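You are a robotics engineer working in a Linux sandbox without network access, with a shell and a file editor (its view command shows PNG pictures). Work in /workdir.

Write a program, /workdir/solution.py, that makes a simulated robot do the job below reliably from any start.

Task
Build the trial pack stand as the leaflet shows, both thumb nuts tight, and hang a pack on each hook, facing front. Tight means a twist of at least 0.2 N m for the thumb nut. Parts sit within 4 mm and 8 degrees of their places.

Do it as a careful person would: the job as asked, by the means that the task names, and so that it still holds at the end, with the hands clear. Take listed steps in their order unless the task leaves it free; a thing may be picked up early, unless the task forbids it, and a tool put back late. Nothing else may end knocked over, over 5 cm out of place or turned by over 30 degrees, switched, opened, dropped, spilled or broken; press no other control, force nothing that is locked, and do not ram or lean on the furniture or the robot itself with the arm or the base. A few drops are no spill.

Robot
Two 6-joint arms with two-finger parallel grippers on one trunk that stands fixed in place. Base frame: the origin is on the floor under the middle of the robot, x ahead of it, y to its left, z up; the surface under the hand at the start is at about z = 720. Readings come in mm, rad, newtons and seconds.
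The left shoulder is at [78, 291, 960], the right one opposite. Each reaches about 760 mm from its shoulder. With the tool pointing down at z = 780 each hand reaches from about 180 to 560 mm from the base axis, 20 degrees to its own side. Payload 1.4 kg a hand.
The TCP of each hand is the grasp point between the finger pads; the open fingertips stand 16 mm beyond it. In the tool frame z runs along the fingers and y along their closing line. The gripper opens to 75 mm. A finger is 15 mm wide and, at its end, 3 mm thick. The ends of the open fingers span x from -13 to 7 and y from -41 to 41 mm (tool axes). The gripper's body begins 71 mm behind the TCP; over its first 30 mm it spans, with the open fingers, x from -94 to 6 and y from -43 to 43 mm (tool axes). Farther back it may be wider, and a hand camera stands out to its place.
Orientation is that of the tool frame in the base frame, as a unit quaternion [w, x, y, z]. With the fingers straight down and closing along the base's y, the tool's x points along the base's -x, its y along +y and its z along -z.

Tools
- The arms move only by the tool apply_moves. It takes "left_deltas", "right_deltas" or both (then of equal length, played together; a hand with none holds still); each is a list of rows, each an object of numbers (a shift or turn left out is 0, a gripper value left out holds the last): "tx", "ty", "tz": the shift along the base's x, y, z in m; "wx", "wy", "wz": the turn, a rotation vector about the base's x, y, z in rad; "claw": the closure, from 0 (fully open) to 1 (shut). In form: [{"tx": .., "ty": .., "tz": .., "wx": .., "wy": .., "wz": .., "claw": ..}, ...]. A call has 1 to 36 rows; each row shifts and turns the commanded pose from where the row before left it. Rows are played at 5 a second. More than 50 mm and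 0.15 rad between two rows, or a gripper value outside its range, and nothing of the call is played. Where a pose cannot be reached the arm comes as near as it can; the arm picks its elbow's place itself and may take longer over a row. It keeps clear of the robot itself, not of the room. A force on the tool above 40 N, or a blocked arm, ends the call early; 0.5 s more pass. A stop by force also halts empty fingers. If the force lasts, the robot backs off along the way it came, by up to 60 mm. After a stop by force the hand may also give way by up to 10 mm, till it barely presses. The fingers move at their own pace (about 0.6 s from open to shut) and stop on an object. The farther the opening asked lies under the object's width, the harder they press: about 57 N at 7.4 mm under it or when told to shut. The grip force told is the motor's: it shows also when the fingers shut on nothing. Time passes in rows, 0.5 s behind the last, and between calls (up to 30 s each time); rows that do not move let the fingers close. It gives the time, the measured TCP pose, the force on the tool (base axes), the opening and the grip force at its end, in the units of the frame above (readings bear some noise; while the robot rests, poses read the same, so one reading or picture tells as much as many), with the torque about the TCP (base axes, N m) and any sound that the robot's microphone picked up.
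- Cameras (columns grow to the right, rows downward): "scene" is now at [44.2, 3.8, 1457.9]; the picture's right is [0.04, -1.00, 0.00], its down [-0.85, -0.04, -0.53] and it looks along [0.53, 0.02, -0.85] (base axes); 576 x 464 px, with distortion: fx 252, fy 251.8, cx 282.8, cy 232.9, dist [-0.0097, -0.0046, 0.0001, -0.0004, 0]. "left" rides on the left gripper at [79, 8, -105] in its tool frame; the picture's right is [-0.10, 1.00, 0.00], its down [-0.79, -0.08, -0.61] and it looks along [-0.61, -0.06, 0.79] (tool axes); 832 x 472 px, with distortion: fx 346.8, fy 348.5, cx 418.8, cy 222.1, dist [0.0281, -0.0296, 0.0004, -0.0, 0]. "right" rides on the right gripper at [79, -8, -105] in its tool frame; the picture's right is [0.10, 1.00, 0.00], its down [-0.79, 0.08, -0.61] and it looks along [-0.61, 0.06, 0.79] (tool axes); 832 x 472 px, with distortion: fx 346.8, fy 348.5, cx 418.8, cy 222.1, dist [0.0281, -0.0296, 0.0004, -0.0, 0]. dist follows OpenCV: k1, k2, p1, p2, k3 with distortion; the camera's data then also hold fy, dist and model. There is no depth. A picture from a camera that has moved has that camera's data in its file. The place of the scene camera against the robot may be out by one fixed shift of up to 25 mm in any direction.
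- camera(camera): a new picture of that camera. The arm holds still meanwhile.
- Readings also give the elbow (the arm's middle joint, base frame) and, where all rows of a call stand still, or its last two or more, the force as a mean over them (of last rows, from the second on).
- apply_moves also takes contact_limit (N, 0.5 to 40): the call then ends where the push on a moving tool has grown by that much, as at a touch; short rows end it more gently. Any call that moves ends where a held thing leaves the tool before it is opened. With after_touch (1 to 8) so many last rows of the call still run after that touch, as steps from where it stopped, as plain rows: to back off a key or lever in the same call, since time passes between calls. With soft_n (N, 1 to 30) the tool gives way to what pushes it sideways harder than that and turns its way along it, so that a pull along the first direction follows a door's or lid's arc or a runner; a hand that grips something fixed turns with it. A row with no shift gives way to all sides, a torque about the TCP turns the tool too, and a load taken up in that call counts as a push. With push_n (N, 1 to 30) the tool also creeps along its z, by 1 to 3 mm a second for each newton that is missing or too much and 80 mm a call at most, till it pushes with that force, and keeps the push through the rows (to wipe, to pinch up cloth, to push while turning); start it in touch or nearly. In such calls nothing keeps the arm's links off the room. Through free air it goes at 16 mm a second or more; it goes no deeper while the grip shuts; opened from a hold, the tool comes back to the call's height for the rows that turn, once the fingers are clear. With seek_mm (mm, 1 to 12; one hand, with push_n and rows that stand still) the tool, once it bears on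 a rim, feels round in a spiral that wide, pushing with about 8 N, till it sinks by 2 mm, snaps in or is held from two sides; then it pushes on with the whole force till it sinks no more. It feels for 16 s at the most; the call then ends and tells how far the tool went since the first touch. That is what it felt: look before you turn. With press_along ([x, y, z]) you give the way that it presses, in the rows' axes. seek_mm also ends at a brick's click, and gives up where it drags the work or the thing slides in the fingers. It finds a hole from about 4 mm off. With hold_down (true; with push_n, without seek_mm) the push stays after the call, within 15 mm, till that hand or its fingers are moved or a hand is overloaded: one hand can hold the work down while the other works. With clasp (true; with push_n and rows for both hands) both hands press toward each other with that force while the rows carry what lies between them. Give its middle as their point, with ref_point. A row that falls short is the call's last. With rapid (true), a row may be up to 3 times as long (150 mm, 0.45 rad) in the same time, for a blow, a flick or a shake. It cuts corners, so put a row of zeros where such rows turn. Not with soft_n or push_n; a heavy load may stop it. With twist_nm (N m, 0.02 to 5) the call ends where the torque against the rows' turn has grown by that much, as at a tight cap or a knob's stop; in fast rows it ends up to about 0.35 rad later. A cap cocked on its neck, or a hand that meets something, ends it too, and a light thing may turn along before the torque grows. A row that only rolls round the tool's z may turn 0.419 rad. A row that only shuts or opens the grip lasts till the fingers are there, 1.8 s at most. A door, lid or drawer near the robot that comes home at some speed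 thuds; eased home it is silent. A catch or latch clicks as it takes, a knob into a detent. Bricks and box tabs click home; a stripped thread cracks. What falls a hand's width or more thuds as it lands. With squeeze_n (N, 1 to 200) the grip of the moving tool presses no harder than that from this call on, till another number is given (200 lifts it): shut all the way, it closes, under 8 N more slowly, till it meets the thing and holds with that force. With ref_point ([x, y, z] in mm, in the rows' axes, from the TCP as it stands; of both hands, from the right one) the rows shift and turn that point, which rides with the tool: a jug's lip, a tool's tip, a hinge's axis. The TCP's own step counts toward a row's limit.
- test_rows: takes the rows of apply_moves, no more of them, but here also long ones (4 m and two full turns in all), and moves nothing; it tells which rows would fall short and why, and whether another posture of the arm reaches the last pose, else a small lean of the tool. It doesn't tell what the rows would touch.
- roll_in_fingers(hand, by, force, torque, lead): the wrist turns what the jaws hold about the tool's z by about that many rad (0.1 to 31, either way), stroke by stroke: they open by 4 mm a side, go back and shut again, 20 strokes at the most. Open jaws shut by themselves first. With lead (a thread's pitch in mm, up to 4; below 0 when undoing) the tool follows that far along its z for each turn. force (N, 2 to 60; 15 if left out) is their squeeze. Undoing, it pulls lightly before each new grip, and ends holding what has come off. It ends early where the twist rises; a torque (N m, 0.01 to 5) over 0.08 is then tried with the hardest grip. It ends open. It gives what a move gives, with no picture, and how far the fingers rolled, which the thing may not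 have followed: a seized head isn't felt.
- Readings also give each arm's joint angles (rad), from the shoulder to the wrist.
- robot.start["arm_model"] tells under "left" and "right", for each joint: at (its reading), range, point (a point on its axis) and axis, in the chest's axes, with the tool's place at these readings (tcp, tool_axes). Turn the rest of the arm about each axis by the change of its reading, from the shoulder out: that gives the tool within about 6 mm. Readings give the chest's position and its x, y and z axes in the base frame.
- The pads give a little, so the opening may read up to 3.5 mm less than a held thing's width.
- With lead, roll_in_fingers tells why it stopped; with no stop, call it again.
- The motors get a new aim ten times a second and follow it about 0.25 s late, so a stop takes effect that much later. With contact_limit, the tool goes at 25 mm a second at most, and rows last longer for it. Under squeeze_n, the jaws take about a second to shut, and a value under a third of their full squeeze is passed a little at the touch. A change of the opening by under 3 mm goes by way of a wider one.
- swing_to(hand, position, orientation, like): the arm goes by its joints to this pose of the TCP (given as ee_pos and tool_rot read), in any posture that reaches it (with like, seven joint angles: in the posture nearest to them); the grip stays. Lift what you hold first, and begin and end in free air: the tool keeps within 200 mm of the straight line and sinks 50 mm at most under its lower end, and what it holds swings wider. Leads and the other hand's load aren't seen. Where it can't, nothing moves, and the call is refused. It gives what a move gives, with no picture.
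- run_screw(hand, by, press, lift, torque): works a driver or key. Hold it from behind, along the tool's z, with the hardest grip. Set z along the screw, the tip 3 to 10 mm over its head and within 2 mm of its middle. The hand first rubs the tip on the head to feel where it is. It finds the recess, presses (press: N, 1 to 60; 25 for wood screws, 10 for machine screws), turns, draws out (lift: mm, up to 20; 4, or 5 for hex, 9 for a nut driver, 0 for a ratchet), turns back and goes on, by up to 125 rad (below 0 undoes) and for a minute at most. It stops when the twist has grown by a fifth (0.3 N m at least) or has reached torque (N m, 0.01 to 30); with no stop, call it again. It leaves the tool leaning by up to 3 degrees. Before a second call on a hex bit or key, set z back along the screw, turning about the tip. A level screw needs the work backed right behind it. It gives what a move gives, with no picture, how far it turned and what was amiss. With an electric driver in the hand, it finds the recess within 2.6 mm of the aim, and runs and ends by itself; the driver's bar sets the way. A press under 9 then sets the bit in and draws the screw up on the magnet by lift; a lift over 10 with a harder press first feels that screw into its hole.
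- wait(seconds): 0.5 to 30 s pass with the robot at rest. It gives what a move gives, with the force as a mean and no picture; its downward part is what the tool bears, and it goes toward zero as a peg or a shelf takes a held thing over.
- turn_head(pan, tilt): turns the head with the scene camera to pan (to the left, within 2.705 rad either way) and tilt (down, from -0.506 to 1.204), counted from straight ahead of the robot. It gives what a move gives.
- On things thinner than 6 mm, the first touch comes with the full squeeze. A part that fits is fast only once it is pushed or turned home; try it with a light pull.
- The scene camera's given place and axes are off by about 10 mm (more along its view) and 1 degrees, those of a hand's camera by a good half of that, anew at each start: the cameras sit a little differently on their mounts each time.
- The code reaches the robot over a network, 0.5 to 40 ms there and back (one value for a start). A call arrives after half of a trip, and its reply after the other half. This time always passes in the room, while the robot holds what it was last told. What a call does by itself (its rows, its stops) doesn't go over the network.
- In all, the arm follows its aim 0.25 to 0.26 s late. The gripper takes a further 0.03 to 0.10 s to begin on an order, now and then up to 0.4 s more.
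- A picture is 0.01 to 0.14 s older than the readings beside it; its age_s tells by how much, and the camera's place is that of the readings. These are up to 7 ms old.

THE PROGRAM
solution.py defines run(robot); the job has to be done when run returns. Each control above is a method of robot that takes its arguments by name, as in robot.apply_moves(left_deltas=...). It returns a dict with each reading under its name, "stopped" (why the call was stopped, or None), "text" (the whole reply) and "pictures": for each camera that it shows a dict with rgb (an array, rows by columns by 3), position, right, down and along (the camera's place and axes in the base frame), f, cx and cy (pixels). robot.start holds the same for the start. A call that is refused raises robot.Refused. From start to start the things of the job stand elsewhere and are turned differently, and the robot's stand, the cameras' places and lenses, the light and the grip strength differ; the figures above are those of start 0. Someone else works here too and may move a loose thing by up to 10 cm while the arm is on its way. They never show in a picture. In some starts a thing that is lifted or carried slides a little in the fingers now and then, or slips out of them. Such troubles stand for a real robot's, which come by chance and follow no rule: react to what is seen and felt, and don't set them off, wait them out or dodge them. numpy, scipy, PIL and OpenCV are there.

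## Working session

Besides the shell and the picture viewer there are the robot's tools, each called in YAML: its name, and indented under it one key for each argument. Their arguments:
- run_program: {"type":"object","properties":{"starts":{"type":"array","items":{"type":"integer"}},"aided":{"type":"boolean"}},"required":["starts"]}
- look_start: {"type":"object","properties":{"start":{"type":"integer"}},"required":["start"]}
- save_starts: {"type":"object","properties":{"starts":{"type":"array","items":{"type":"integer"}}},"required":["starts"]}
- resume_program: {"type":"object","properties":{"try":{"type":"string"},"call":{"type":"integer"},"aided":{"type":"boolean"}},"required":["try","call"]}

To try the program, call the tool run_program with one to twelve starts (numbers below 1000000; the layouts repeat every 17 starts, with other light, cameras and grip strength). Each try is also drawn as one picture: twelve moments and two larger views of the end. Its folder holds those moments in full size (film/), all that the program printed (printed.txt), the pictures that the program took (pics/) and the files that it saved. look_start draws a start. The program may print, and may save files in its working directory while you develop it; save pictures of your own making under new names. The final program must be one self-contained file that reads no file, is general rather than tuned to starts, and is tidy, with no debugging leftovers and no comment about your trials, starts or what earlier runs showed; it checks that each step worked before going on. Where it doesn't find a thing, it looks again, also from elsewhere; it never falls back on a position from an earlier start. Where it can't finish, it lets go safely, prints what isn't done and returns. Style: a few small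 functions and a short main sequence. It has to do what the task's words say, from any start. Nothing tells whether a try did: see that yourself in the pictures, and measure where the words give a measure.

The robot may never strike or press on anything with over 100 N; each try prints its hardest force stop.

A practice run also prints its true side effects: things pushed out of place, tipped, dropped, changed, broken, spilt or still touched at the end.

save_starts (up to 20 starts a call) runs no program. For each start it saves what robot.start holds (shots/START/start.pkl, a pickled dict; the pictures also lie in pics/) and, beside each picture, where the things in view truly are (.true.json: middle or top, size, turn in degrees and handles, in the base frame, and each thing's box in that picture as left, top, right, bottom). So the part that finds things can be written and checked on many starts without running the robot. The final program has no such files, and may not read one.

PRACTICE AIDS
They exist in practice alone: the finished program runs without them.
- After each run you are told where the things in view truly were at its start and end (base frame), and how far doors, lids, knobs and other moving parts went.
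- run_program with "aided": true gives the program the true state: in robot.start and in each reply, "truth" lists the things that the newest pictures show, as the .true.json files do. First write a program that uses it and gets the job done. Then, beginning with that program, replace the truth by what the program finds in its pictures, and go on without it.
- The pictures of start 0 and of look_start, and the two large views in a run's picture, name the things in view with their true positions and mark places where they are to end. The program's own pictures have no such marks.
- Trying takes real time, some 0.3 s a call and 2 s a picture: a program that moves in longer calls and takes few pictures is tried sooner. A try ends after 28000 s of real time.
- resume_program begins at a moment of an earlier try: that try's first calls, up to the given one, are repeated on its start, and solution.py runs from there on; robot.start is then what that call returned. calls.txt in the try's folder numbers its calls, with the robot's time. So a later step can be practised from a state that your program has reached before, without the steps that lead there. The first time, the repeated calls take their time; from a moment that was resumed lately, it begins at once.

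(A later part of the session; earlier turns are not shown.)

```bash
cd /workdir/dev; cat src/i_plan.py; cat src/j_hands.py
```

```text
# ---------------------------------------------------------------- planning

HOP, STANDOFF = 6.0, 65.0
NUT_LEVEL, ROD_ROOM, SOCKET_REACH, TRAIL = 918.0, 362.0, 560.0, 260.0
SHOULDERS = np.array([60 + 300j, 60 - 300j])
NUT_HANDS = dict(zip(NUTS, SIDE))

# One move of a part: where it is to lie, the pose to let it go in, and whether that is the end of its way.
Hop = namedtuple('Hop', 'hand grip place landing last')


def vacancy(things):
    """A map of how far each place is from the footprints of some things."""
    mask = np.ones(GRID.shape[:2], np.uint8)
    for shape, pose in things:
        cv2.fillConvexPoly(mask, cv2.convexHull(cells(apply(pose, shape.corners))[:, ::-1].copy()), 0)
    return depth_in(mask)


def cheapest_way(leave, arrive, goals, direct):
    """The costs of leaving and of arriving hold a row for the start, some for goals and the rest for places between,
    and a column for each grip. Gives the total and the hops as (from, grip, to)."""
    rows = np.arange(len(leave))
    onward, layers, ways = np.where((rows > 0) & (rows <= goals), 0, np.inf), [], []
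    for hops in range(4):
        reached = arrive + onward[:, None]
        totals = leave + reached.min(0)
        layers.insert(0, (totals.argmin(1), reached.argmin(0)))
        place, way = 0, []
        for grips, ends in layers:
            way.append((place, grips[place], ends[grips[place]]))
            place = way[-1][2]
        ways += [(totals[0].min(), way)] if direct or hops else []
        if ways and ways[-1][0] < HOP * (hops + 1):
            break
        onward = np.where(rows > goals, totals.min(1) + HOP, np.inf)
    return min(ways, key=lambda entry: entry[0])


def trail(places, side, goals):
    """The places that the base passes when one socket is drawn straight to a point: it follows like a trailer."""
    arm = complex(side * SOCKET_X, SOCKET_Y)
    lever = np.exp(1j * places[:, 2:] * DEG) * arm
    socket = places[:, :1] + 1j * places[:, 1:2] + lever
    pull = (goals[:, None] - socket) * np.linspace(0, 1, 11)[1:] + 1e-6
    askew = np.angle(lever / pull)
    swing = 2 * np.arctan(np.tan(askew / 2) * np.exp(-abs(pull) / TRAIL)) - askew
    centre = socket + pull - lever * np.exp(1j * swing)
    return np.stack([centre.real, centre.imag, places[:, 2:] + swing / DEG], -1)


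def best_strokes(start, sides, costs):
    """Searches, by sampling ever closer round the best, for the points to draw the sockets to in turn.
    Gives the cost and the strokes."""
    mean = np.c_[np.full(len(sides), 440.0), 30 - sides * SOCKET_X]
    deviation = np.where(np.arange(len(sides)) < len(sides) - 2, 140.0, 50)[:, None]
    for count in [400] + [80] * 4 * len(sides):
        plans, strokes = CHANCE.normal(mean, deviation, (count, len(sides), 2)), [np.broadcast_to(start, (count, 1, 3))]
        for side, goals in zip(sides, (plans @ [1, 1j]).T):
            strokes.append(trail(strokes[-1][:, -1], side, goals))
        ways = np.stack(strokes[1:], 1)
        totals = costs(sides, ways)
        elite = plans[np.argsort(totals)[:10]]
        mean, deviation = elite.mean(0), 0.3 * deviation + 0.7 * elite.std(0)
    return totals.min(), list(zip(sides, ways[totals.argmin()]))


def carried(places, points):
    """Where points of the base are at some places; points are complex numbers."""
    return places[..., :1] + 1j * places[..., 1:2] + np.exp(1j * places[..., 2:] * DEG) * points


class Planner(Eyes):
    """Chooses hands, grips, places to put things aside and the way of the base."""

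    def resting_places(self, name, keep_clear, count=240):
        """Free places for a part, each with the pose to let it go in. A part that is upright stays so."""
        kind = KINDS[name]
        manners = [(kind.rests[0], EYE)]
        if self.pose(name)[2, 2] < 0.7:
            manners, count = list(product(kind.rests[:1] * 3 + kind.rests[1:5], kind.leans)), 2 * count
        free = np.minimum(self.floor + 5, vacancy(self.obstacles(name, *SIDE) + keep_clear))
        spots = CHANCE.permutation(GRID[(free > 25) & (GRID[..., 0] < 580) & (np.abs(GRID[..., 1] - 80) < 400)])
        yaws = flat(self.pose(name))[2] + CHANCE.uniform(-180, 180, 22 * count) * CHANCE.choice((1, 1, 0.2), 22 * count)
        places = ((shift(*spot) @ rz(yaw) @ rest, lean)
                  for yaw, spot, (rest, lean) in zip(yaws, cycle(spots), cycle(manners)))
        roomy = ((place, kind.leaning(place, lean)) for place, lean in places
                 if on_map(free, apply(place, kind.shape.dots)).min() > 20)
        return list(islice(roomy, count))

    def exposure(self, name, place):
        """A cost for leaving a part near the table's edge."""
        return max(0, 130 - on_map(self.inland, apply(place, KINDS[name].shape.corners)).min()) / 50

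    def grip_costs(self, grips, places, entry=shift(0, 0, 45), standoff=STANDOFF):
        """For each place the cost of each grip with the left hand, then with the right."""
        tools = places[:, None] @ np.array([grip.pose for grip in grips])
        lowest = np.transpose([(gripper_shape(grip.width).corners @ tools[:, index, 2, :3].T).min(0)
                               for index, grip in enumerate(grips)])
        costs = np.where(lowest + tools[..., 2, 3] > TABLE + 1, [grip.cost / 2 for grip in grips], np.inf)
        stages = (tools, tools @ shift(0, 0, -standoff), entry @ tools)
        return np.hstack([costs + np.max([self.strain(hand, stage) for stage in stages], 0) for hand in SIDE])

    def tightness(self, name, hand, grip, place, obstacles, backs=(0, 20, 40, STANDOFF)):
        """A cost that grows as the open hand or its arm comes near other things on the way to a grip."""
        bodies, own = [(gripper_shape(round(grip.opening)), EYE)], KINDS[name].shape
        room = 9
        for back in backs:
            tool = place @ grip.pose @ shift(0, 0, -back)
            room = min(room, self.arm_room(hand, self.angles_for(hand, tool), obstacles) - 5)
            room = self.clearance(bodies, tool, obstacles, room, table=False)
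            if room < 1.5 or gap(bodies[0][0], tool, own, place, 2) < 1.5:
                return np.inf
        return (9 - room) / 3

    def hardship(self, name, obstacles):
        """The cost of the easiest grip on a part among some things."""
        grips, place, least = KINDS[name].grips, self.pose(name), np.inf
        for cost, (hand, grip) in zip(self.grip_costs(grips, place[None])[0], product(SIDE, grips)):
            if cost < least:
                least = min(least, cost + self.tightness(name, hand, grip, place, obstacles))
        return least

    def hop_costs(self, name, goals, entry, keep_clear):
        """The poses in which a part is taken up and let go: its own, its goals and places between. With them come
        the costs of doing so with each grip, as far as the arms' reach goes."""
        grips, choices = KINDS[name].grips, list(product(SIDE, KINDS[name].grips))
        between_ = self.resting_places(name, keep_clear, 240 + 120 * min(3, self.setbacks))
        places = np.swapaxes([(pose, pose) for pose in (self.pose(name), *goals)] + between_, 0, 1)
        costs = np.array([self.grip_costs(grips, poses) for poses in places]) + self.whims(len(choices))
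        costs[0, 0] += [2.5 * self.mishaps[name, grip.pitch] for _, grip in choices]
        costs[1] += [[self.exposure(name, place) + (not np.allclose(place, let_go))] for place, let_go in zip(*places)]
        costs[1, 1:len(goals) + 1] = self.grip_costs(grips, np.array(goals), entry, 25) + [
            0 if grip.fits and NUT_HANDS.get(name, hand) == hand else np.inf for hand, grip in choices]
        if self.frames[name].parent in SIDE:
            nearest = min(grips, key=lambda grip: size(untwist(self.frames[name].local @ grip.pose)))
            costs[0, 0] = [0 if choice == (self.frames[name].parent, nearest) else np.inf for choice in choices]
        return places, costs

    def plan(self, name, goals, entry, keep_clear=None):
        """The first hop of the cheapest way for a part to one of its goals, which it enters from the pose entry.
        With keep_clear the part is only put aside. The room for the hand is checked only on the cheapest ways."""
        choices, obstacles = list(product(SIDE, KINDS[name].grips)), self.obstacles(name, *SIDE)
        places, costs = self.hop_costs(name, goals, entry, keep_clear or [])
        checked = np.zeros(costs.shape, bool)
        checked[0, 0] = self.frames[name].parent in SIDE
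        for _ in range(1500):
            total, way = cheapest_way(*costs, len(goals), keep_clear is None)
            if total == np.inf:
                break
            stops = [stop for start, column, end in way for stop in ((0, start, column), (1, end, column))]
            fresh = next((stop for stop in stops if not checked[stop]), None)
            arriving, index, column = fresh or stops[1]
            (hand, grip), place = choices[column], places[arriving, index]
            if not fresh:
                return Hop(hand, grip, *places[:, index], index <= len(goals))
            if index == 0 or index > len(goals):
                costs[fresh] += self.tightness(name, hand, grip, place, obstacles + (keep_clear or []) * bool(index))
            elif keep_clear is None:
                costs[fresh] += (self.tightness(name, hand, grip, place, obstacles)
                                 + self.tightness(name, hand, grip, entry @ place, obstacles, (0, 35)))
            checked[fresh] = True
            costs += 0.02 * ~checked
        raise Hemmed(name)

    def nut_reach(self, hand):
        """How far from its shoulder a hand can point straight down at a nut."""
        reaches = np.arange(380, 421, 4.0)
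        tools = np.array([aimed_at((60 + reach, 300 * SIDE[hand], NUT_LEVEL), 0, 0) for reach in reaches])
        return reaches[leeway(self.joints(hand).reading_for(tools)) > 0.08].max(initial=380)

    def awkwardness(self, places):
        """How badly the base, at each place (x, y, yaw), stands for turning its nuts and for hanging its packs."""
        studs = carried(places, np.array([-1, 1]) * SOCKET_X + 1j * SOCKET_Y)
        tips = carried(places, np.array([-1, 1]) * HOOK_PITCH + 1j * (SOCKET_Y + ROD_TIP[1]))
        beyond = abs(studs - SHOULDERS) - [self.nut_reach(hand) for hand in SIDE]
        faults = np.maximum(0, beyond / 12) ** 2 + np.maximum(0, (ROD_ROOM - tips.real) / 15) ** 2
        return (((places[..., 2] + 270) % 360 - 180) / 25) ** 2 + faults.sum(-1)

    def drag_rating(self, loose):
        """A function that gives the costs of ways for the base: for coming near fixed things, for the arms' reach,
        for the loose parts that have to make way, and for where the ways end."""
        holder = vacancy([(HOLDER.shape, self.pose('holder'))])
        fixed = np.min([self.room, self.floor + 20, self.inland + 15, holder], 0)
        rim = BASE.shape.dots[BASE.shape.dots[:, 2] == FEET][::3]
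        room_now = on_map(fixed, apply(self.pose('base'), rim)).min()
        outlines = {name: apply(self.pose(name), dots[::len(dots) // 8])[:, :2] @ [1, 1j]
                    for name in loose for dots in [KINDS[name].shape.dots]}

        def costs(sides, ways):
            points = carried(ways, rim[:, :2] @ [1, 1j])
            room = on_map(fixed, np.stack([points.real, points.imag], -1)).min(3)
            cost = (np.maximum(0, 22 - room) ** 2).mean((1, 2)) / 25 + (np.maximum(0, 25 - room[:, -1, -1]) / 10) ** 2
            cost += (np.maximum(0, min(12, room_now) - room.min((1, 2))) / 5) ** 2
            sockets = carried(ways, (sides * SOCKET_X + 1j * SOCKET_Y)[:, None, None])
            lengths = abs(sockets[:, :, -1, 0] - sockets[:, :, 0, 0])
            strain = np.maximum(abs(sockets - SHOULDERS).min(3) - SOCKET_REACH, 260 - sockets[..., 0].real).clip(0)
            cost += (0.5 + lengths / 400 + (strain.max(2) / 40) ** 2).sum(1)
            for name, outline in outlines.items():
                local = (outline - carried(ways, 0)) * np.exp(-1j * ways[..., 2:] * DEG)
                apart = np.maximum(abs(local.real) - 140, abs(local.imag) - 60).min((1, 2, 3))
                cost += np.clip((28 - apart) / 10, 0, 1) * (3 if name in HOOKS else 0.8)
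            return cost + self.awkwardness(ways[:, -1, -1])
        return costs

    def base_way(self):
        """Strokes, each a socket's side and places (x, y, yaw), that drag the base to where the job is within reach."""
        start = flat(self.pose('base'))
        loose = [name for name in self.parts if name not in self.family('base') + self.family('holder')]
        costs = self.drag_rating(loose)
        found = [best_strokes(start, first * (-1) ** np.arange(count), costs)
                 for count, first, _ in product((1, 2, 3, 4, 5), (-1, 1), range(3))]
        for _, strokes in sorted(found, key=lambda entry: entry[0] + self.whims(1)[0] / 2):
            with suppress(Setback):
                for begin, (side, way) in zip([start] + [way[-1] for _, way in strokes], strokes):
                    self.socket_grip(side, begin, way, loose)
                return strokes
        raise Setback('there is no way for the base')

    def socket_grip(self, side, start, way, cleared=()):
        """The hand and the grip on a socket that drag the base farthest along a way, and the number of places."""
        grips = [grip for grip in BASE.grips if grip.pose[0, 3] * side > 0]
        places = np.array([on_table(place) for place in (start, *way)])
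        obstacles, best = self.obstacles('base', *SIDE, *cleared), (-9, None, None, 0)
        costs = self.grip_costs(grips, places) + self.whims(2 * len(grips))
        reaches = np.cumprod(costs < np.inf, 0).sum(0) - 1
        merits = 2 * reaches - np.where(np.arange(len(places))[:, None] <= reaches, costs, 0).max(0)
        for column in np.argsort(-merits):
            hand, grip, merit = list(SIDE)[column // len(grips)], grips[column % len(grips)], merits[column]
            if merit <= best[0]:
                break
            merit -= self.tightness('base', hand, grip, places[0], obstacles + self.riders('base'))
            bodies, count = [(gripper_shape(round(grip.opening)), EYE)], 0
            for tool in places[1:reaches[column] + 1] @ grip.pose if merit > best[0] else ():
                room = self.arm_room(hand, self.angles_for(hand, tool), obstacles)
                if self.clearance(bodies, tool, obstacles, room, table=False) < 8:
                    break
                count += 1
            if count and merit - 2 * (reaches[column] - count) > best[0]:
                best = (merit - 2 * (reaches[column] - count), hand, grip, count)
        if not best[3]:
            raise Setback('the base cannot be gripped')
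        return best[1:]

    def riders(self, name):
        return [(KINDS[part].shape, self.pose(part)) for part in self.family(name)[1:]]


# ---------------------------------------------------------------- taking and leaving things

class Hands(Planner):
    """Takes parts up, carries them and lets them go."""

    def seat(self, name):
        return self.pose(SEATS[name][0]) @ SEATS[name][1]

    def grasp(self, name, hand, grip):
        """Shuts a hand on a part, looking twice on the way."""
        self.park(OTHER[hand])
        self.travel(hand, self.pose(name) @ grip.pose @ shift(0, 0, -STANDOFF), grip.opening)
        for back in (27, 0):
            if name not in self.look(hand):
                self.sure -= set(self.family(name) + [self.frames[name].parent])
                self.mishaps[name, grip.pitch] += 1
                self.withdraw(hand, 40 - back)
                raise Setback(f'the {name} is not where it was')
            goal = self.pose(name) @ grip.pose @ shift(0, 0, -back)
            self.glide(hand, goal, tolerance=0.8 + back / 20, contact_limit=22)
        self.jaws(hand, 0, squeeze_n=KINDS[name].squeeze)
        self.touched.add(name)
        if not grip.least < self.openings[hand] < grip.width + 1.5:
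            self.loosen(name, SHIFTED)
            self.sure.discard(name)
            self.mishaps[name, grip.pitch] += 1
            self.let_go(hand, grip)
            raise Setback(f'the fingers did not close on the {name} as they should')

    def way_out(self, name, tool):
        """How a part is lifted: off the rod if it hangs on one, else straight up or, under the bar, aslant."""
        if self.frames[name].parent in HOOKS:
            return self.pose(name)[:3, :3] @ ENTRIES[name][:3, 3]
        ways, hand = [(0, 0, 45), (0, 0, 8) - 40 * tool[:3, 2]], [(gripper_shape(40), EYE)]
        rooms = [self.clearance(hand, shift(*way) @ tool, self.obstacles(name, *SIDE), 5) for way in ways]
        return ways[int(self.askew(name) and rooms[1] > rooms[0])]

    def pick_up(self, name, hand, grip):
        lift = self.way_out(name, self.pose(name) @ grip.pose)
        self.grasp(name, hand, grip)
        pads = self.pose(hand) @ grip.centre
        askew = untwist(inv(pads) @ self.pose(name) @ grip.pose @ grip.centre)
        pose = pads @ twist(askew * [1, 0, 1, 0, 1, 0]) @ inv(grip.pose @ grip.centre)
        self.place(name, hand, pose, spread(1.2, 0.3, 1.2, 0.7, 2, 0.7), pads)
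        self.grips[hand] = grip
        self.glide(hand, shift(*lift) @ self.pose(hand), leg=16, rounds=0)
        self.check_load(hand)

    def allow_slide(self, hand, shifted, turned, sunk):
        """Allows for a part having shifted, turned and sunk between the pads, by some mm and degrees."""
        name, pads = self.held(hand), self.pose(hand) @ self.grips[hand].centre
        down = sunk * np.r_[pads[2, :3] * [1, 0, 1], 0, 0, 0]
        slide = spread(shifted, shifted / 10, shifted, turned / 10, turned, turned / 10)
        self.loosen(name, slide + np.outer(down, down), pads)

    def check_load(self, hand):
        """Looks at a part in the hand; tells whether it could be made out."""
        name = self.held(hand)
        if self.openings[hand] < self.grips[hand].least:
            self.lose(name)
            raise Setback(f'the {name} has slipped out of the hand')
        for amount in (1, 2, 3):
            self.allow_slide(hand, amount, 3 * amount, 6 * amount)
            if name in self.look(hand):
                return True
        return False

    def lose(self, name):
        """Takes a part to have fallen down."""
        self.place(name, 'table', shift(*self.pose(name)[:2, 3], TABLE) @ KINDS[name].rests[0], SHIFTED)
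        self.sure -= {part for part in self.parts if norm((self.pose(part) - self.pose(name))[:2, 3]) < 120}
        self.facing[name] = 0.0
        self.fallen.add(name)
        self.lost.add(name)

    def tool_for(self, hand, pose):
        """Where a hand has to be for the part in it to be at a pose."""
        return pose @ inv(self.frames[self.held(hand)].local)

    def withdraw(self, hand, distance):
        """Draws a hand back along its fingers, as far as the arm's reach allows."""
        while distance > 15 and leeway(inverse(hand, self.reading(hand) @ shift(0, 0, -distance))) < 0:
            distance -= 5
        self.play(hand, [np.r_[-distance * self.pose(hand)[:3, 2], 0, 0, 0]], pace=15)

    def let_go(self, hand, grip):
        self.jaws(hand, grip.opening, squeeze_n=200)
        self.withdraw(hand, STANDOFF)

    def set_down(self, hand, place, landing):
        name = self.held(hand)
        self.travel(hand, self.tool_for(hand, shift(0, 0, 40) @ landing))
        self.check_load(hand)
        self.glide(hand, self.tool_for(hand, shift(0, 0, 4) @ landing), tolerance=1.2)
        self.play(hand, [[0, 0, -5.5, 0, 0, 0]], pace=3)
        self.place(name, 'table', place, SHIFTED)
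        self.let_go(hand, self.grips[hand])
        self.sure.discard(name)
        self.look(hand)
        if name not in self.sure and not self.examine(name):
            self.locate(name)

    def unload(self, hand):
        """Puts what a hand holds down wherever there is room."""
        name = self.held(hand)
        cost = lambda poses: self.strain(hand, self.tool_for(hand, poses[1])) + self.exposure(name, poses[1])
        for place, landing in sorted(self.resting_places(name, []), key=cost):
            tool = self.tool_for(hand, landing)
            if self.clearance(self.bodies(hand)[:1], tool, self.obstacles(hand)) > 1:
                with suppress(Blocked):
                    return self.set_down(hand, place, landing)

    def take(self, name, goals, entry, keep_clear=None):
        """Has a part in a hand for the next hop of its way, and gives that hop."""
        if name not in map(self.held, SIDE):
            self.find(name)
            hop = self.plan(name, goals, entry, keep_clear)
            self.pick_up(name, hop.hand, hop.grip)
        self.heed_face(name)
        hop = self.plan(name, goals, entry, keep_clear or ([] if self.unread(name) else None))
        self.park(OTHER[hop.hand])
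        return hop

    def fetch(self, name):
        """Takes a part so that it can be fitted, putting it down and taking it anew if need be. Gives the hand."""
        for _ in range(7):
            seat = self.seat(name)
            hop = self.take(name, [seat @ twin for twin in KINDS[name].twins], seat @ ENTRIES[name] @ inv(seat))
            if hop.last:
                self.swap(name, inv(hop.place) @ seat)
                return hop.hand
            self.set_down(hop.hand, hop.place, hop.landing)
        raise Setback(f'the {name} cannot be gripped as it has to be')

    def put_aside(self, name, *keep_clear):
        """Moves a part to a free place from which it can go to its seat later."""
        places = self.base_places or [self.pose('base')]
        goals = [finished(name, places[-1]) @ twin for twin in KINDS[name].twins]
        keep_clear = [*keep_clear, *((BASE.shape, place) for place in places), *stand_before(name, places[-1])]
        hop = self.take(name, goals, EYE, keep_clear)
        self.set_down(hop.hand, hop.place, hop.landing)

    def make_room(self, name):
        """Puts aside a loose part that lies near one that cannot be taken."""
        middle = apply(self.pose(name), KINDS[name].shape.middle)
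        others = [part for part in self.parts
                  if self.frames[part].parent in ('table', 'holder') and part not in (name, *TRAYS, *POSTS)]
        near = {part: norm(apply(self.pose(part), KINDS[part].shape.dots) - middle, axis=1).min() + 40 * whim
                for part, whim in zip(others, self.whims(len(others)))}
        if min(near.values(), default=np.inf) < 150 and not any(map(self.held, SIDE)):
            self.put_aside(min(near, key=near.get), (ELBOW_ROOM, shift(*middle[:2], TABLE)))

    def drag_base(self, side, way):
        """Drags the base along a way by one socket, watching how it twists between the fingers.
        Tells whether it has come out as planned."""
        ends = lambda place: carried(place, np.array([-140, 140]))
        near = lambda place, limit: abs(ends(flat(self.pose('base'))) - ends(place)).max() < limit
        while len(way) and not near(way[-1], 8):
            hand, grip, count = self.socket_grip(side, flat(self.pose('base')), way)
            self.grasp('base', hand, grip)
            offset = inv(on_table(flat(self.pose('base')))) @ self.pose(hand)
            led = lambda: on_table(flat(self.pose(hand) @ inv(offset)))
            for place in [*way[:count][::-1][::2][::-1], way[count - 1]]:
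                lag = inv(led()) @ on_table(flat(self.pose('base')))
                stopped = self.play(hand, [self.miss(hand, on_table(place) @ offset)], pace=12)
                self.place('base', 'table', led() @ lag, spread(2, 2, 0.5, 0.3, 0.3, 4), shift(*self.pose(hand)[:3, 3]))
                if stopped or 'base' not in self.look(hand) or self.openings[hand] > grip.width + 2.5:
                    break
            self.loosen('base', spread(5, 5, 0.3, 0.2, 0.2, 3))
            self.let_go(hand, grip)
            self.sure.discard('base')
            self.find('base')
            if not near(way[count - 1], 25):
                return False
            way = way[count:]
        return True
```

```bash
cd /workdir/dev; cat src/k_fit.py; cat lib.py
```

```text
# ---------------------------------------------------------------- fitting parts together

SEATS = {**{name: ('base', shift(x, SOCKET_Y, PLATE)) for name, x in zip(POSTS, (-SOCKET_X, SOCKET_X))},
         'bar': ('base', shift(0, SOCKET_Y, PLATE + SHOULDER)),
         **{name: (post, shift(0, 0, SHOULDER + BAR_HEIGHT)) for name, post in zip(NUTS, POSTS)},
         **{name: ('bar', shift(x, 0, BAR_HEIGHT)) for name, x in zip(HOOKS, (-HOOK_PITCH, 0, HOOK_PITCH))},
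         **{name: (hook, shift(0, -30, ROD_Z + 3.3 - HOLE_TOP)) for name, hook in zip(PACKS, HOOKS)}}
ENTRIES = {**dict.fromkeys(POSTS + ['bar'], shift(0, 0, 42)), **dict.fromkeys(NUTS, shift(0, 0, 18)),
           **dict.fromkeys(HOOKS, shift(0, 0, 32)), **dict.fromkeys(PACKS, shift(0, -45, 8))}
ASIDE = [(0, 0), (0, 0), (0, 0), (1, 0), (-1, 0), (0, 1), (0, -1), (0, 0), (1, 1), (-1, -1), (1, -1), (-1, 1)]
NUT_OPENING, SNUG, TIGHT = 43, 0.15, 0.27

# A point of a held part, the point of another part that it has to meet, and how the held part leans meanwhile.
Mate = namedtuple('Mate', 'name point target mouth lean', defaults=[EYE])


def finished(name, base):
    """The pose that a part has in the finished stand."""
    return base if name == 'base' else finished(SEATS[name][0], base) @ SEATS[name][1]


def stand_before(name, base):
    """The shapes and poses of the parts that are fitted before one."""
    return [(KINDS[part].shape, finished(part, base)) for part in takewhile(lambda part: part != name, SEATS)]


def seated(name):
    return Mate(name, (0, 0, 0), SEATS[name][0], SEATS[name][1][:3, 3])


class Fitter(Hands):
    """Leads a held part into its seat; where there is little play, the other hand's camera watches."""

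    def offset(self, name):
        return inv(self.seat(name)) @ self.pose(name)

    def locate(self, name):
        """A part that got lost over its seat may be in it after all."""
        if name in SEATS and name in self.parts and norm(self.offset(name)[:2, 3]) < 30:
            play = spread(1.5, 4 if name in PACKS else 1.5, 3, 2, 2, 2)
            self.place(name, SEATS[name][0], self.seat(name), play, self.seat(name))
            if self.examine(name):
                return self.lost.discard(name)
        super().locate(name)

    def apart(self, mate):
        """Where the held point is against the one it has to meet, in the seat's axes."""
        way = apply(self.pose(mate.name), mate.point) - apply(self.pose(mate.target), mate.mouth)
        return way @ self.seat(mate.name)[:3, :3]

    def doubt(self, mate):
        """The level direction in which a mate is least well known, and the deviation in it."""
        carry = self.pose(mate.name)[:2, :3] @ adjoint(shift(*-np.array(mate.point)))[:3]
        variances, directions = np.linalg.eigh(carry @ self.relative(mate.name, mate.target)[1] @ carry.T)
        return np.r_[directions[:, 1], 0], np.sqrt(variances[1])

    def present(self, hand):
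        """Holds a part before its seat and makes sure that the stand is still where it was."""
        name = self.held(hand)
        before_entry = shift(*15 * unit(ENTRIES[name][:3, 3])) @ ENTRIES[name]
        self.travel(hand, self.tool_for(hand, self.seat(name) @ before_entry))
        self.check_load(hand)
        if 'base' in self.missed and not self.seen & set(self.family('base')):
            self.sure.discard('base')
            raise Setback('the base is not where it was')

    def bring(self, name):
        hand = self.fetch(name)
        self.present(hand)
        return hand

    def watch(self, hand, mate):
        """Has the other hand look at a mate from the side, across the direction that is least well known."""
        witness, home = OTHER[hand], self.tool_for(hand, self.seat(mate.name))
        before, seen, in_vain = np.inf, {mate.name}, []
        screened = self.pose(hand)[:3, 1] * (mate.name in NUTS)
        for tries_left in reversed(range(5)):
            point, (axis, deviation) = apply(self.pose(mate.target), mate.mouth), self.doubt(mate)
            more_to_gain = mate.name not in seen or 0.7 < deviation < 0.85 * before
            if self.watched == mate[:4] and (tries_left < 2 or not more_to_gain):
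                break
            before = deviation if self.watched else np.inf
            self.allow_slide(hand, *((0.05, 0.15) if self.watched else (2.5, 1.5)), 6)
            dislike = lambda rays: (3 * abs(rays[:, 2] + 0.4) + 5 * (rays @ axis) ** 2 + alike(rays, in_vain)
                                    + 12 * np.maximum(0, abs(rays @ screened) - 0.7))
            seen = self.peer(witness, point, dislike, backs=(50, 80, 120, 170, 220, 270),
                             avoid=[home, home @ shift(0, 0, -STANDOFF)])
            if seen is None:
                break
            self.watched = mate[:4] if seen & {mate.target, 'base'} else None
            if not self.watched and (in_vain or not tries_left):
                self.sure.discard('base')
                raise Setback(f'the seat of the {mate.name} is not to be seen')
            if not self.watched or mate.name not in seen:
                in_vain.append(unit(point - self.pose(witness + ' camera')[:3, 3]))
                self.check_load(hand)
        if self.meets_robot(hand, [self.miss(hand, home)]):
            self.withdraw(witness, 40)

    def glance(self, hand, askew=0.1, both=True):
        """Takes in a picture from the watching hand, if there is one, and one from the holding hand."""
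        name = self.held(hand)
        stand = [name, *(self.family('base') if name in HOOKS + PACKS else ['base', 'bar', *POSTS])]
        self.allow_slide(hand, askew, 3 * askew, 2)
        seen = self.look(OTHER[hand] if self.watched else hand, stand)
        if name not in seen and not self.check_load(hand) and name not in self.look(OTHER[hand], stand):
            raise Setback(f'the {name} cannot be made out in the hand')
        if name in seen and both and self.watched:
            self.look(hand, stand)

    def steer(self, hand, mate, way, gain, **options):
        """Moves the held point by a way in the seat's axes, and turns the part about it if it is well out of line."""
        seat, point = self.seat(mate.name), apply(self.pose(mate.name), mate.point)
        askew = between(self.pose(mate.name), seat @ mate.lean)[3:]
        askew *= gain * max(0, 1 - 0.6 * DEG / norm(askew))
        goal = shift(*point + seat[:3, :3] @ way) @ twist(np.r_[0, 0, 0, askew]) @ shift(*-point) @ self.pose(hand)
        self.insist(self.play(hand, [self.miss(hand, goal)], **options))

    def lead(self, hand, mate, place, tolerance=1.0):
        """Takes the held point to a place against the other one."""
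        for gain in (0.9, 0.7, 0.7, 0.7):
            if norm(place - self.apart(mate)) > tolerance:
                self.steer(hand, mate, gain * (place - self.apart(mate)), gain, pace=8)

    def sink(self, hand, mate, height, aside=(0, 0), gain=0.5, press=7.0):
        """Lowers the held point to a height in even steps, which keep the joints' friction steady.
        Ends early when the hand trails its command by press mm; gives how far it trails."""
        behind = 0.0
        while (apart := self.apart(mate))[2] > height + 1.5 and behind < press:
            self.steer(hand, mate, np.r_[gain * (aside - apart[:2]), -3.5], gain)
            behind += 3.5 + self.apart(mate)[2] - apart[2]
        return max(0, behind)

    def engage(self, hand, mate, lift=18.0, depth=3.5, alone=0):
        """Gets the held point past the mouth. If it bears on a rim instead, the hand lifts it and tries again.
        So many tries are made alone before the other hand comes to watch. Gives how far the hand trails."""
        for attempt, aside in enumerate(np.roll(ASIDE, -2 * self.setbacks, axis=0)):
            if attempt >= alone:
                self.watch(hand, mate)
            self.sink(hand, mate, 6, aside, gain=0.7, press=20)
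            self.glance(hand)
            behind = self.sink(hand, mate, -3.5 - depth, aside)
            self.glance(hand, 0.4, both=False)
            if self.apart(mate)[2] < -depth:
                return behind
            if mate.target in POSTS:
                self.loosen(mate.target, spread(0, 0, 0, 0.5, 0.5, 0))
            self.steer(hand, mate, (*aside, lift + behind) - self.apart(mate), 1, pace=8)
            self.glance(hand, 0.3)
        raise Setback(f'the {mate.name} does not go into its seat')

    def release(self, hand, play):
        """Lets a part go in its seat, where it has some play, and checks that it stays there."""
        name, witness = self.held(hand), self.watched and OTHER[hand]
        self.place(name, SEATS[name][0], self.seat(name), play, self.seat(name))
        self.let_go(hand, self.grips[hand])
        self.watched = None
        if name not in self.look(hand) | (self.look(witness) if witness else set()) and not self.examine(name):
            self.lose(name)
            raise Setback(f'the {name} has not stayed in its seat')

    def fit_post(self, name):
        hand = self.bring(name)
        self.engage(hand, seated(name)._replace(mouth=(*SEATS[name][1][:2, 3], SOCKET_TOP)))
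        self.sink(hand, seated(name), 3)
        self.release(hand, spread(0.4, 0.4, 3, 0.7, 0.7, 1.5))

    def fit_bar(self, name):
        """Sets one eye over its stud, then the other."""
        hand = self.bring(name)
        eyes = [Mate(name, (x, 0, 0), post, (0, 0, STUD_TOP)) for x, post in zip((-SOCKET_X, SOCKET_X), POSTS)]
        eyes.sort(key=lambda eye: -norm(apply(self.frames[name].local, eye.point)))
        for _ in range(4):
            waiting = [eye for eye in eyes if self.apart(eye)[2] > -2.5]
            if waiting:
                lean = ry(np.sign(waiting[0].point[0]) * (4 if waiting == eyes else -3))
                self.engage(hand, waiting[0]._replace(lean=lean), 18 if waiting == eyes else 8)
        self.sink(hand, seated(name), 2, gain=0.7)
        self.glance(hand)
        self.release(hand, spread(2, 2, 3, 1.5, 1, 1))

    def sweep(self, hand, name, *tools):
        """For some tool poses in the frame of a nut's seat, joint angles that take them clockwise round the stud."""
        seat = finished(name, self.pose('base'))
        yaws = range(0, 360, 8)
        angles = np.array([[self.angles_for(hand, seat @ rz(yaw) @ tool) for yaw in yaws] for tool in tools])
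        angles = angles[:, np.argsort(angles[0, :, 5])]
        bent = angles[..., 2] > ELBOW_BEND + 17 * DEG
        within = (bent & (leeway(angles) > 0.04) & (abs(angles[..., 5]) < 1.98)).all(0)
        runs = np.flatnonzero(np.diff(np.r_[0, within, 0])).reshape(-1, 2)
        if np.ptp(runs, axis=1).max(initial=0) < 4:
            raise Setback(f'the {name} cannot be turned where the base stands')
        return angles[:, slice(*max(runs, key=np.ptp))]

    def roll(self, hand, path, **options):
        """Runs through the part of a sweep that lies ahead of the wrist."""
        ahead = (path[:, 5] - self.joints(hand).angles[5]) * (path[-1, 5] - path[0, 5]) > 0
        return self.follow(hand, path[ahead] if ahead.any() else path[-1:], **options)

    def has_caught(self, hand, name):
        """Tries a nut with a light pull: if its thread has caught, the post and the bar come up with it."""
        post, at_rest, height, lift = SEATS[name][0], deepcopy((self.frames, self.cov)), self.pose(hand)[2, 3], 0
        eye, along = Mate(name, (0, 0, 0), 'bar', (SEATS[post][1][0, 3], 0, BAR_HEIGHT)), self.pose('bar')[:3, 0]
        while lift < 21 and self.pose(hand)[2, 3] < height + 5.5:
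            lift += 3
            self.play(hand, [[0, 0, 3, 0, 0, 0]])
        self.loosen(post, spread(0, 0, 4, 0, 0, 0))
        self.loosen('bar', spread(0, 0, 2.5, 0, 1.2, 0), self.pose('bar'))
        with suppress(Setback):
            dislike = lambda rays: 5 * abs(rays[:, 2] + 0.3) + 3 * (rays @ along) ** 2
            self.peer(OTHER[hand], self.seat(name)[:3, 3], dislike, backs=(80, 120, 170, 220, 270))
        self.look(hand, [name, 'base', 'bar', *POSTS])
        caught = self.apart(eye)[2] < 9.8
        self.frames, self.cov = at_rest
        self.play(hand, [[0, 0, -lift, 0, 0, 0]], pace=4)
        self.park(OTHER[hand])
        return caught

    def start_nut(self, name):
        """Sets a nut on its stud and gives it its first turn before letting go."""
        hand = self.fetch(name)
        before_seat = shift(0, 0, 15) @ ENTRIES[name] @ inv(self.frames[name].local)
        start = self.joints(hand).true_pose(self.sweep(hand, name, before_seat)[0, 1])
        self.swap(name, rz(flat(inv(start @ self.frames[name].local) @ self.seat(name))[2]))
        self.present(hand)
        behind = self.engage(hand, seated(name)._replace(mouth=(0, 0, STUD_TOP)), 12, 1.2)
        self.watched = None
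        self.park(OTHER[hand])
        path = self.sweep(hand, name, shift(0, 0, 5) @ inv(self.frames[name].local))[0]
        self.roll(hand, path, twist_nm=SNUG)
        self.play(hand, [[0, 0, behind, 0, 0, 0]])
        if not self.has_caught(hand, name):
            self.roll(hand, path[::-1])
            raise Setback(f'the thread of the {name} has not caught')
        self.place(name, SEATS[name][0], self.seat(name) @ shift(0, 0, 5.5), spread(0.3, 0.3, 1.5, 1, 1, 1))

    def reach_nut(self, hand, name):
        """Gets a hand to a nut that is already on its stud."""
        if not self.examine(name):
            self.lose(name)
            raise Setback(f'the {name} has come off')
        self.park(OTHER[hand])
        sweep = self.sweep(hand, name, aimed_at((0, 0, 55), 0, 0))[0]
        self.travel(hand, self.joints(hand).true_pose(sweep[sweep[:, 2].argmax()]), NUT_OPENING)
        self.look(hand)

    def regrip_nut(self, hand, name):
        """Lets a nut go, turns back above it and grips it anew. Gives the sweep for the next stroke."""
        over = lambda height: aimed_at((0, 0, np.clip(self.offset(name)[2, 3], 0, 6) + height), 0, 0)
        self.jaws(hand, NUT_OPENING)
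        self.insist(self.roll(hand, self.sweep(hand, name, over(30))[0, ::-1]))
        self.loosen(name, spread(0, 0, 0.7, 0, 0, 0))
        self.look(hand)
        path = self.sweep(hand, name, over(20.5), over(30))[0]
        self.glide(hand, self.joints(hand).true_pose(path[0]), tolerance=1.8, rounds=3)
        self.jaws(hand, 0, squeeze_n=200)
        if abs(self.openings[hand] - 26) > 3:
            raise Setback(f'the fingers did not close on the {name} as they should')
        return path

    def twist_read(self, hand):
        return self.reply[hand + '_wrist_torque'][2]

    def twist_on(self, hand, wanted):
        """Turns on in small steps until the wrist's torque reads as wanted; gives the highest reading."""
        highest = 0.0
        for _ in range(14):
            if highest < wanted:
                self.play(hand, [[0, 0, 0, 0, 0, -2.5 * DEG]])
                highest = max(highest, self.twist_read(hand))
        return highest

    def fit_nut(self, name):
        """Turns a nut down stroke by stroke till it stops the hand, then measures the twist that it takes."""
        hand, stopped, turned, twist_borne, friction = NUT_HANDS[name], None, 0.0, 0.0, [0.12]
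        if self.frames[name].parent == SEATS[name][0]:
            self.reach_nut(hand, name)
        else:
            self.start_nut(name)
        while turned < 20 * np.pi:
            path, idle = self.regrip_nut(hand, name), np.median(friction)
            if stopped and (twist_borne := self.twist_on(hand, idle + TIGHT + 0.07) - idle) > TIGHT:
                break
            stopped = self.roll(hand, path, twist_nm=SNUG) or self.twist_read(hand) > idle + SNUG
            friction += [] if stopped else [self.twist_read(hand)]
            turned += np.ptp(path[:, 5])
        self.jaws(hand, NUT_OPENING)
        self.withdraw(hand, 40)
        self.look(hand)
        if twist_borne <= TIGHT or self.offset(name)[2, 3] > 2.5:
            raise Setback(f'the {name} has not come tight')
        print(f'The {name} is tight: it bears {twist_borne:.2f} N m.')
        self.tight.add(name)

    def fit_hook(self, name):
        """Sets a hook over the bar and pushes it down between its stops."""
        hand = self.bring(name)
        self.engage(hand, seated(name)._replace(point=(0, 0, -19)), alone=2)
        self.sink(hand, seated(name), -8, press=10)
        self.glance(hand, 0.4)
        self.release(hand, spread(1.5, 0.3, 1.5, 2, 2, 1))

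    def fit_pack(self, name):
        """Leads the hole in a pack's tab over the raised tip of the rod and on to the rod's middle."""
        hand, hole = self.bring(name), Mate(name, (0, 0, 80), SEATS[name][0], ROD_TIP)
        for place in ((0, -14, 0), (0, -6, 0), (0, 4, -1.5), (0, 13, -5)):
            self.lead(hand, hole, place)
            self.glance(hand, 0.3)
        if self.apart(hole)[1] < 7:
            raise Setback(f'the rod has missed the hole of the {name}')
        self.lead(hand, seated(name), (0, 0, 4), 1.5)
        self.lead(hand, seated(name), (0, 0, 0.5), 1.5)
        self.glance(hand, 0.3)
        self.release(hand, spread(1.5, 4, 1, 4, 3, 4))


import glob as _g,os as _o
_d=_o.path.dirname(_o.path.abspath(__file__))
for _f in sorted(_g.glob(_d+'/src/*.py')): exec(compile(open(_f).read(),_f,'exec'))
exec(open(_d+'/dbg.py').read())
def offline(f):
    import pickle
    n,d,fr,gr=pickle.load(open(f,'rb'));job=object.__new__(Job);job.__dict__.update(d);job.frames={};job.grips={};job.setbacks=0
    for k,(t,dd) in fr.items(): o=object.__new__(globals()[t]);o.__dict__.update(dd);job.frames[k]=o
    for h,dd in gr.items(): o=object.__new__(Grip);o.__dict__.update(dd);job.grips[h]=o
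    job.base_places=[];job.__dict__.setdefault('fallen',set(HOOKS))
    job.__dict__.setdefault('lost',set());job.__dict__.setdefault('absences',Counter());job.__dict__.setdefault('mishaps',Counter());job.facing={**dict.fromkeys(KINDS,1.0),**d.get('facing',{})};job.__dict__.setdefault('touched',set())
    if 'inland' not in d: job.inland=depth_in(job.table)-40
    return job
def raw(run,n):
    d=pickle.load(open(glob.glob(f'/workdir/runs/{run}*')[0]+f'/raw_{n:04d}.pkl','rb'));job=object.__new__(Job);job.frames={}
    for k,(t,dd) in d.pop('frames').items(): o=object.__new__(globals()[t]);o.__dict__.update(dd);job.frames[k]=o
    job.fallen=set(HOOKS);job.facing=dict.fromkeys(KINDS,1.0);job.__dict__.update(d);d['pic']['rgb']=cv2.imdecode(d['pic']['rgb'],1);job.view=View(d['pic'],d['camera']);return job
def scat(panels,f='/tmp/a.png',S=420):
    ims=[]
    for x,y,c,t in panels:
        im=np.full((S,S,3),255,np.uint8);x,y,c=map(np.asarray,(x,y,c));n=lambda v:(v-v.min())/(np.ptp(v)+1e-9)
        col=cv2.applyColorMap((n(c)*255).astype(np.uint8)[:,None],cv2.COLORMAP_JET)[:,0]
        for k in range(6):
            u=int(40+k/5*(S-60));cv2.line(im,(u,20),(u,S-40),(220,)*3);cv2.line(im,(40,S-u),(S-20,S-u),(220,)*3)
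            cv2.putText(im,f'{x.min()+k/5*np.ptp(x):.0f}',(u-12,S-22),0,.4,0);cv2.putText(im,f'{y.min()+k/5*np.ptp(y):.0f}',(2,S-u+4),0,.4,0)
        for a,b,k in zip(n(x),n(y),col): cv2.circle(im,(int(40+a*(S-60)),int(S-40-b*(S-60))),2,k.tolist(),-1)
        cv2.putText(im,f'{t} c:{c.min():.0f}..{c.max():.0f}',(40,14),0,.45,0);ims.append(im)
    cv2.imwrite(f,np.hstack(ims))
```

```bash
cd /workdir/dev; grep -h "grasp .* hook" ../runs/060_start*/log.txt | awk '{print $4,$5,$6,$7,$8,$9}' | sort | uniq -c; cat src/e_parts.py; sed -n 60,118p src/a_geo.py
```

```text
      1 first hook left grip(p20 w12.6 b13)
      2 first hook left grip(p30 w12.6 b14)
      2 first hook left grip(p40 w12.6 b15)
      1 first hook right grip(p-20 w12.6 b13)
      1 first hook right grip(p0 w12.6 b11)
      2 first hook right grip(p30 w12.6 b14)
      5 first hook right grip(p40 w12.6 b15)
      2 second hook left grip(p30 w12.6 b14)
      1 second hook right grip(p0 w12.6 b11)
      1 second hook right grip(p10 w12.6 b12)
      6 second hook right grip(p20 w12.6 b13)
      3 second hook right grip(p30 w12.6 b14)
      1 third hook left grip(p40 w12.6 b15)
      1 third hook right grip(p-10 w12.6 b12)
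      4 third hook right grip(p0 w12.6 b11)
      4 third hook right grip(p10 w12.6 b12)
      3 third hook right grip(p20 w12.6 b13)
# ---------------------------------------------------------------- the parts

class Grip:
    """The tool's pose on a part: the point gripped, the frame whose y the jaws close along, the tool's pitch
    in that frame and how far the tool is drawn back so that only the fingertips hold."""

    def __init__(self, point, frame, width, pitch, back=0.0, cost=0.0, fits=True, spare=20):
        self.pose = shift(*point) @ frame @ ry(-pitch) @ DOWN @ shift(0, 0, -back)
        self.centre = shift(0, 0, back)
        self.width, self.opening, self.pitch, self.fits = width, min(75, round(width) + spare), pitch, fits
        self.cost, self.least = cost + back / 12, width - min(4.5, 0.7 * width)


# What tells the two sides of a part apart: the turn that swaps them, the way the front faces, two sets of points on it,
# and a ratio of their brightness that is over one in front and under one behind. A pack has its name at mid height
# in front and a bar code low down behind; a nut has a plain top and a hole below.
Face = namedtuple('Face', 'flip normal points ratio')
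LABEL = Face(rz(180), (0, -1, 0), [(x, -10.1, z) for z in (17.5, 38.5) for x in range(-12, 13, 2)],
             lambda low, middle: low.mean() / middle.mean())
CROWN = Face(shift(0, 0, NUT_HEIGHT) @ rx(180), (0, 0, 1),
             [(x, y, NUT_HEIGHT + 0.1) for radius in (1.2, 7) for x, y in disc(radius, corners=12)],
             lambda middle, ring: 1.4 * middle.mean() / ring.min())


class Kind:
    """A kind of part: its model, the colour it is looked for by, how it can lie (upright first) and be gripped.
    twins: turns that leave it the same. leans: how it may lean when let go and still settle as it should.
    wedged: how it can stick in a gap. height: that of a body which looks much the same upside down."""

    def __init__(self, shape, colour, rests, grips=(), twins=(EYE,), leans=(), wedged=(), height=None, face=None,
                 squeeze=200):
        self.shape, self.colour, self.grips, self.twins, self.squeeze = shape, colour, list(grips), twins, squeeze
        self.face = face
        self.rests, self.wedged = ([self.grounded(pose) for pose in poses] for poses in (rests, wedged))
        self.leans, self.flips = [EYE, *leans], [EYE, shift(0, 0, height) @ rx(180)] if height else [EYE]

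    def grounded(self, pose):
        """A turned pose with the part's middle over the origin and its lowest corner at height zero."""
        return shift(*-apply(pose, self.shape.middle)[:2], -apply(pose, self.shape.corners)[:, 2].min()) @ pose

    def leaning(self, place, lean):
        return shift(*apply(place, self.shape.middle)[:2], TABLE) @ self.grounded(place @ lean)


def post_grips():
    for yaw, pitch, back in product((0, 90, 180, 270), range(-60, 61, 10), (0, 13)):
        yield Grip((0, 0, 106), rz(yaw), 14, pitch, back, abs(pitch - 10) / 30)
    for yaw, pitch, side, height in product((0, 90, 180, 270), (50, 70, 90, 110, 130), (-1, 1), (20, 50, 80, 110)):
        yield Grip((0, 0, height), rz(yaw), 14, pitch * side, 14, 2, False, 14)


def bar_grips():
    for yaw, along, pitch in product((0, 180), (-80, -37, 0, 37, 80), range(-30, 41, 10)):
        eye_in_view = along == -80 and 10 <= pitch <= 30
        yield Grip(apply(rz(yaw), (along, 0, 13)), rz(yaw), 6, pitch, 7, abs(pitch) / 60 + abs(along) / 60, eye_in_view)
    for yaw, along, pitch in product((0, 180), (-103, -37, 0, 37, 103), (-30, 0, 30)):
        yield Grip((along, 0, 8), rz(yaw) @ rx(180), 6, pitch, 9, 2, False, 14)
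        for roll in (-90, 90):
            yield Grip((along, 0, 10), rz(yaw) @ rx(roll), 20, pitch, 14, 2, False, 9)


def nut_grips():
    for yaw, pitch in product(range(0, 360, 15), range(-40, 41, 10)):
        yield Grip((0, 0, 10), rz(yaw), 27, pitch, 9 + abs(pitch) / 12, abs(pitch) / 20, pitch == 0)
    for yaw, pitch, roll in product(range(0, 360, 15), (-20, 0), (-16, 16)):
        yield Grip((0, 0, 10), rz(yaw) @ rx(roll), 28, pitch, 14, 5, False, 11)
    for yaw, pitch, side in product(range(0, 360, 30), (52, 70, 90, 110, 128, 145, 170), (-1, 1)):
        yield Grip((0, 0, 8), rz(yaw), 27, pitch * side, 12, 3, False, 14)


def hook_grips():
    for yaw, pitch in product((0, 180), range(-30, 41, 10)):
        yield Grip((0, 0, -3), rz(yaw), 12.6, pitch, 11 + abs(pitch) / 10, abs(pitch) / 30)
    for yaw, pitch, side in product((0, 180), (52, 60, 75, 90, 105), (-1, 1)):
        yield Grip(apply(rz(yaw), (-4 * side, 0, -2)), rz(yaw), 12.6, pitch * side, 12, 1.5, False)
    for yaw, pitch, side in product((90, 270), (7, 20, 35, 50, 58, 70, 90, 110, 138, 155, 170), (-1, 1)):
        yield Grip((0, -3, -7), rz(yaw), 20, pitch * side, 15, 2.5, False, 12)
    for yaw, pitch in product((90, 270), range(-30, 31, 10)):
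        yield Grip((0, -20, ROD_Z), rz(yaw), 4.4, pitch, 13.5, 5, False, 14)


def pack_grips():
    for yaw, pitch, back in product((90, 270), (*range(-60, 61, 10), 35), (0, 13)):
        yield Grip((0, 0, 47), rz(yaw), 48, pitch, back, abs(pitch - 30) / 40, yaw == 90 and pitch >= 20)
    for yaw, pitch, side in product((90, 270), (75, 90, 105), (-1, 1)):
        yield Grip((0, 0, 35), rz(yaw), 48, pitch * side, 13, 2, False)
    for yaw, pitch in product((0, 180), range(-105, 106, 15)):
        yield Grip((0, 0, 52), rz(yaw), 20, pitch, 8, 3, False)


def base_grips():
    for x, yaw, pitch in product((-SOCKET_X, SOCKET_X), (0, 90, 180, 270), range(-30, 41, 10)):
        yield Grip((x, SOCKET_Y, 25), rz(yaw), 21.2, pitch, 5, abs(pitch) / 40)


def pack_kind(colour):
    rests = [EYE, rx(90), rx(-90), ry(90), ry(-90)]
    return Kind(pack_shape(colour), colour, rests, pack_grips(), face=LABEL, squeeze=20)


BASE = Kind(base_shape(), 'dark', [EYE], base_grips())
HOLDER = Kind(holder_shape(), 'orange', [EYE])
POST = Kind(post_shape(), None, [EYE, rx(90)], post_grips(), [rz(yaw) for yaw in (0, 90, 180, 270)],
            wedged=[rx(77)], height=SHOULDER)
BAR = Kind(bar_shape(), 'dark', [rx(roll) for roll in (0, 90, -90, 153, -153, 180)], bar_grips(), [EYE, rz(180)],
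           leans=[rx(32), rx(-32)], height=BAR_HEIGHT)
NUT = Kind(nut_shape(), 'red', [EYE, rx(90), rx(180)], nut_grips(), [rz(yaw) for yaw in range(0, 360, 15)],
           leans=[rx(18), rx(-18)], wedged=[rx(30), rx(60)], height=NUT_HEIGHT, face=CROWN)
HOOK = Kind(hook_shape(), 'thin', [rx(7), ry(90) @ rz(4), ry(-90) @ rz(-4), ry(180) @ rx(-9), rx(-90)], hook_grips(),
            leans=[rx(16), rx(-16), ry(22), ry(-22)])
POSTS, NUTS = ['left post', 'right post'], ['first nut', 'second nut']
HOOKS, PACKS = ['first hook', 'second hook', 'third hook'], ['orange pack', 'green pack', 'blue pack']
KINDS = {'base': BASE, 'holder': HOLDER, 'bar': BAR, **dict.fromkeys(NUTS, NUT),
         **{name: pack_kind(name.split()[0]) for name in PACKS},
         **dict.fromkeys(POSTS, POST), **dict.fromkeys(HOOKS, HOOK)}
IN_HOLDER = {**{name: shift(x, 60, 10) for name, x in zip(POSTS, (-40, 40))},
             **{name: shift(x, -5, 45) @ rx(1) for name, x in zip(HOOKS, (-52, 0, 52))}}
DECK, ELBOW_ROOM = deck_shape(), elbow_room_shape()




def ry(degrees):
    return turn(1, degrees)


def rz(degrees):
    return turn(2, degrees)


def apply(pose, points):
    return np.asarray(points, float) @ pose[:3, :3].T + pose[:3, 3]


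def twist(step):
    """The pose for a shift and a rotation vector."""
    pose = shift(*step[:3])
    pose[:3, :3] = cv2.Rodrigues(np.array(step[3:], float))[0]
    return pose


def untwist(pose):
    return np.r_[pose[:3, 3], cv2.Rodrigues(pose[:3, :3].copy())[0].ravel()]


def between(start, end):
    """The shift and the turn from one pose to another, in the base's axes."""
    return np.r_[end[:3, 3] - start[:3, 3], untwist(end @ inv(start))[3:]]


def stepped(pose, step):
    return shift(*(pose[:3, 3] + step[:3])) @ twist(np.r_[0, 0, 0, step[3:]]) @ shift(*-pose[:3, 3]) @ pose


def flat(pose):
    """The place (x, y, yaw) of a pose."""
    return np.array([pose[0, 3], pose[1, 3], np.arctan2(pose[1, 0], pose[0, 0]) / DEG])


def on_table(place):
    return shift(place[0], place[1], TABLE) @ rz(place[2])


def adjoint(pose):
    rot, out = pose[:3, :3], np.zeros((6, 6))
    out[:3, :3] = out[3:, 3:] = rot
    out[:3, 3:] = np.cross(pose[:3, 3], rot.T).T
    return out


def spread(x, y, z, about_x, about_y, about_z):
    """A covariance from deviations in mm and degrees."""
    return np.diag([x, y, z, about_x * DEG, about_y * DEG, about_z * DEG]) ** 2


def unit(vectors):
    return vectors / (norm(vectors, axis=-1, keepdims=True) + 1e-12)
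```

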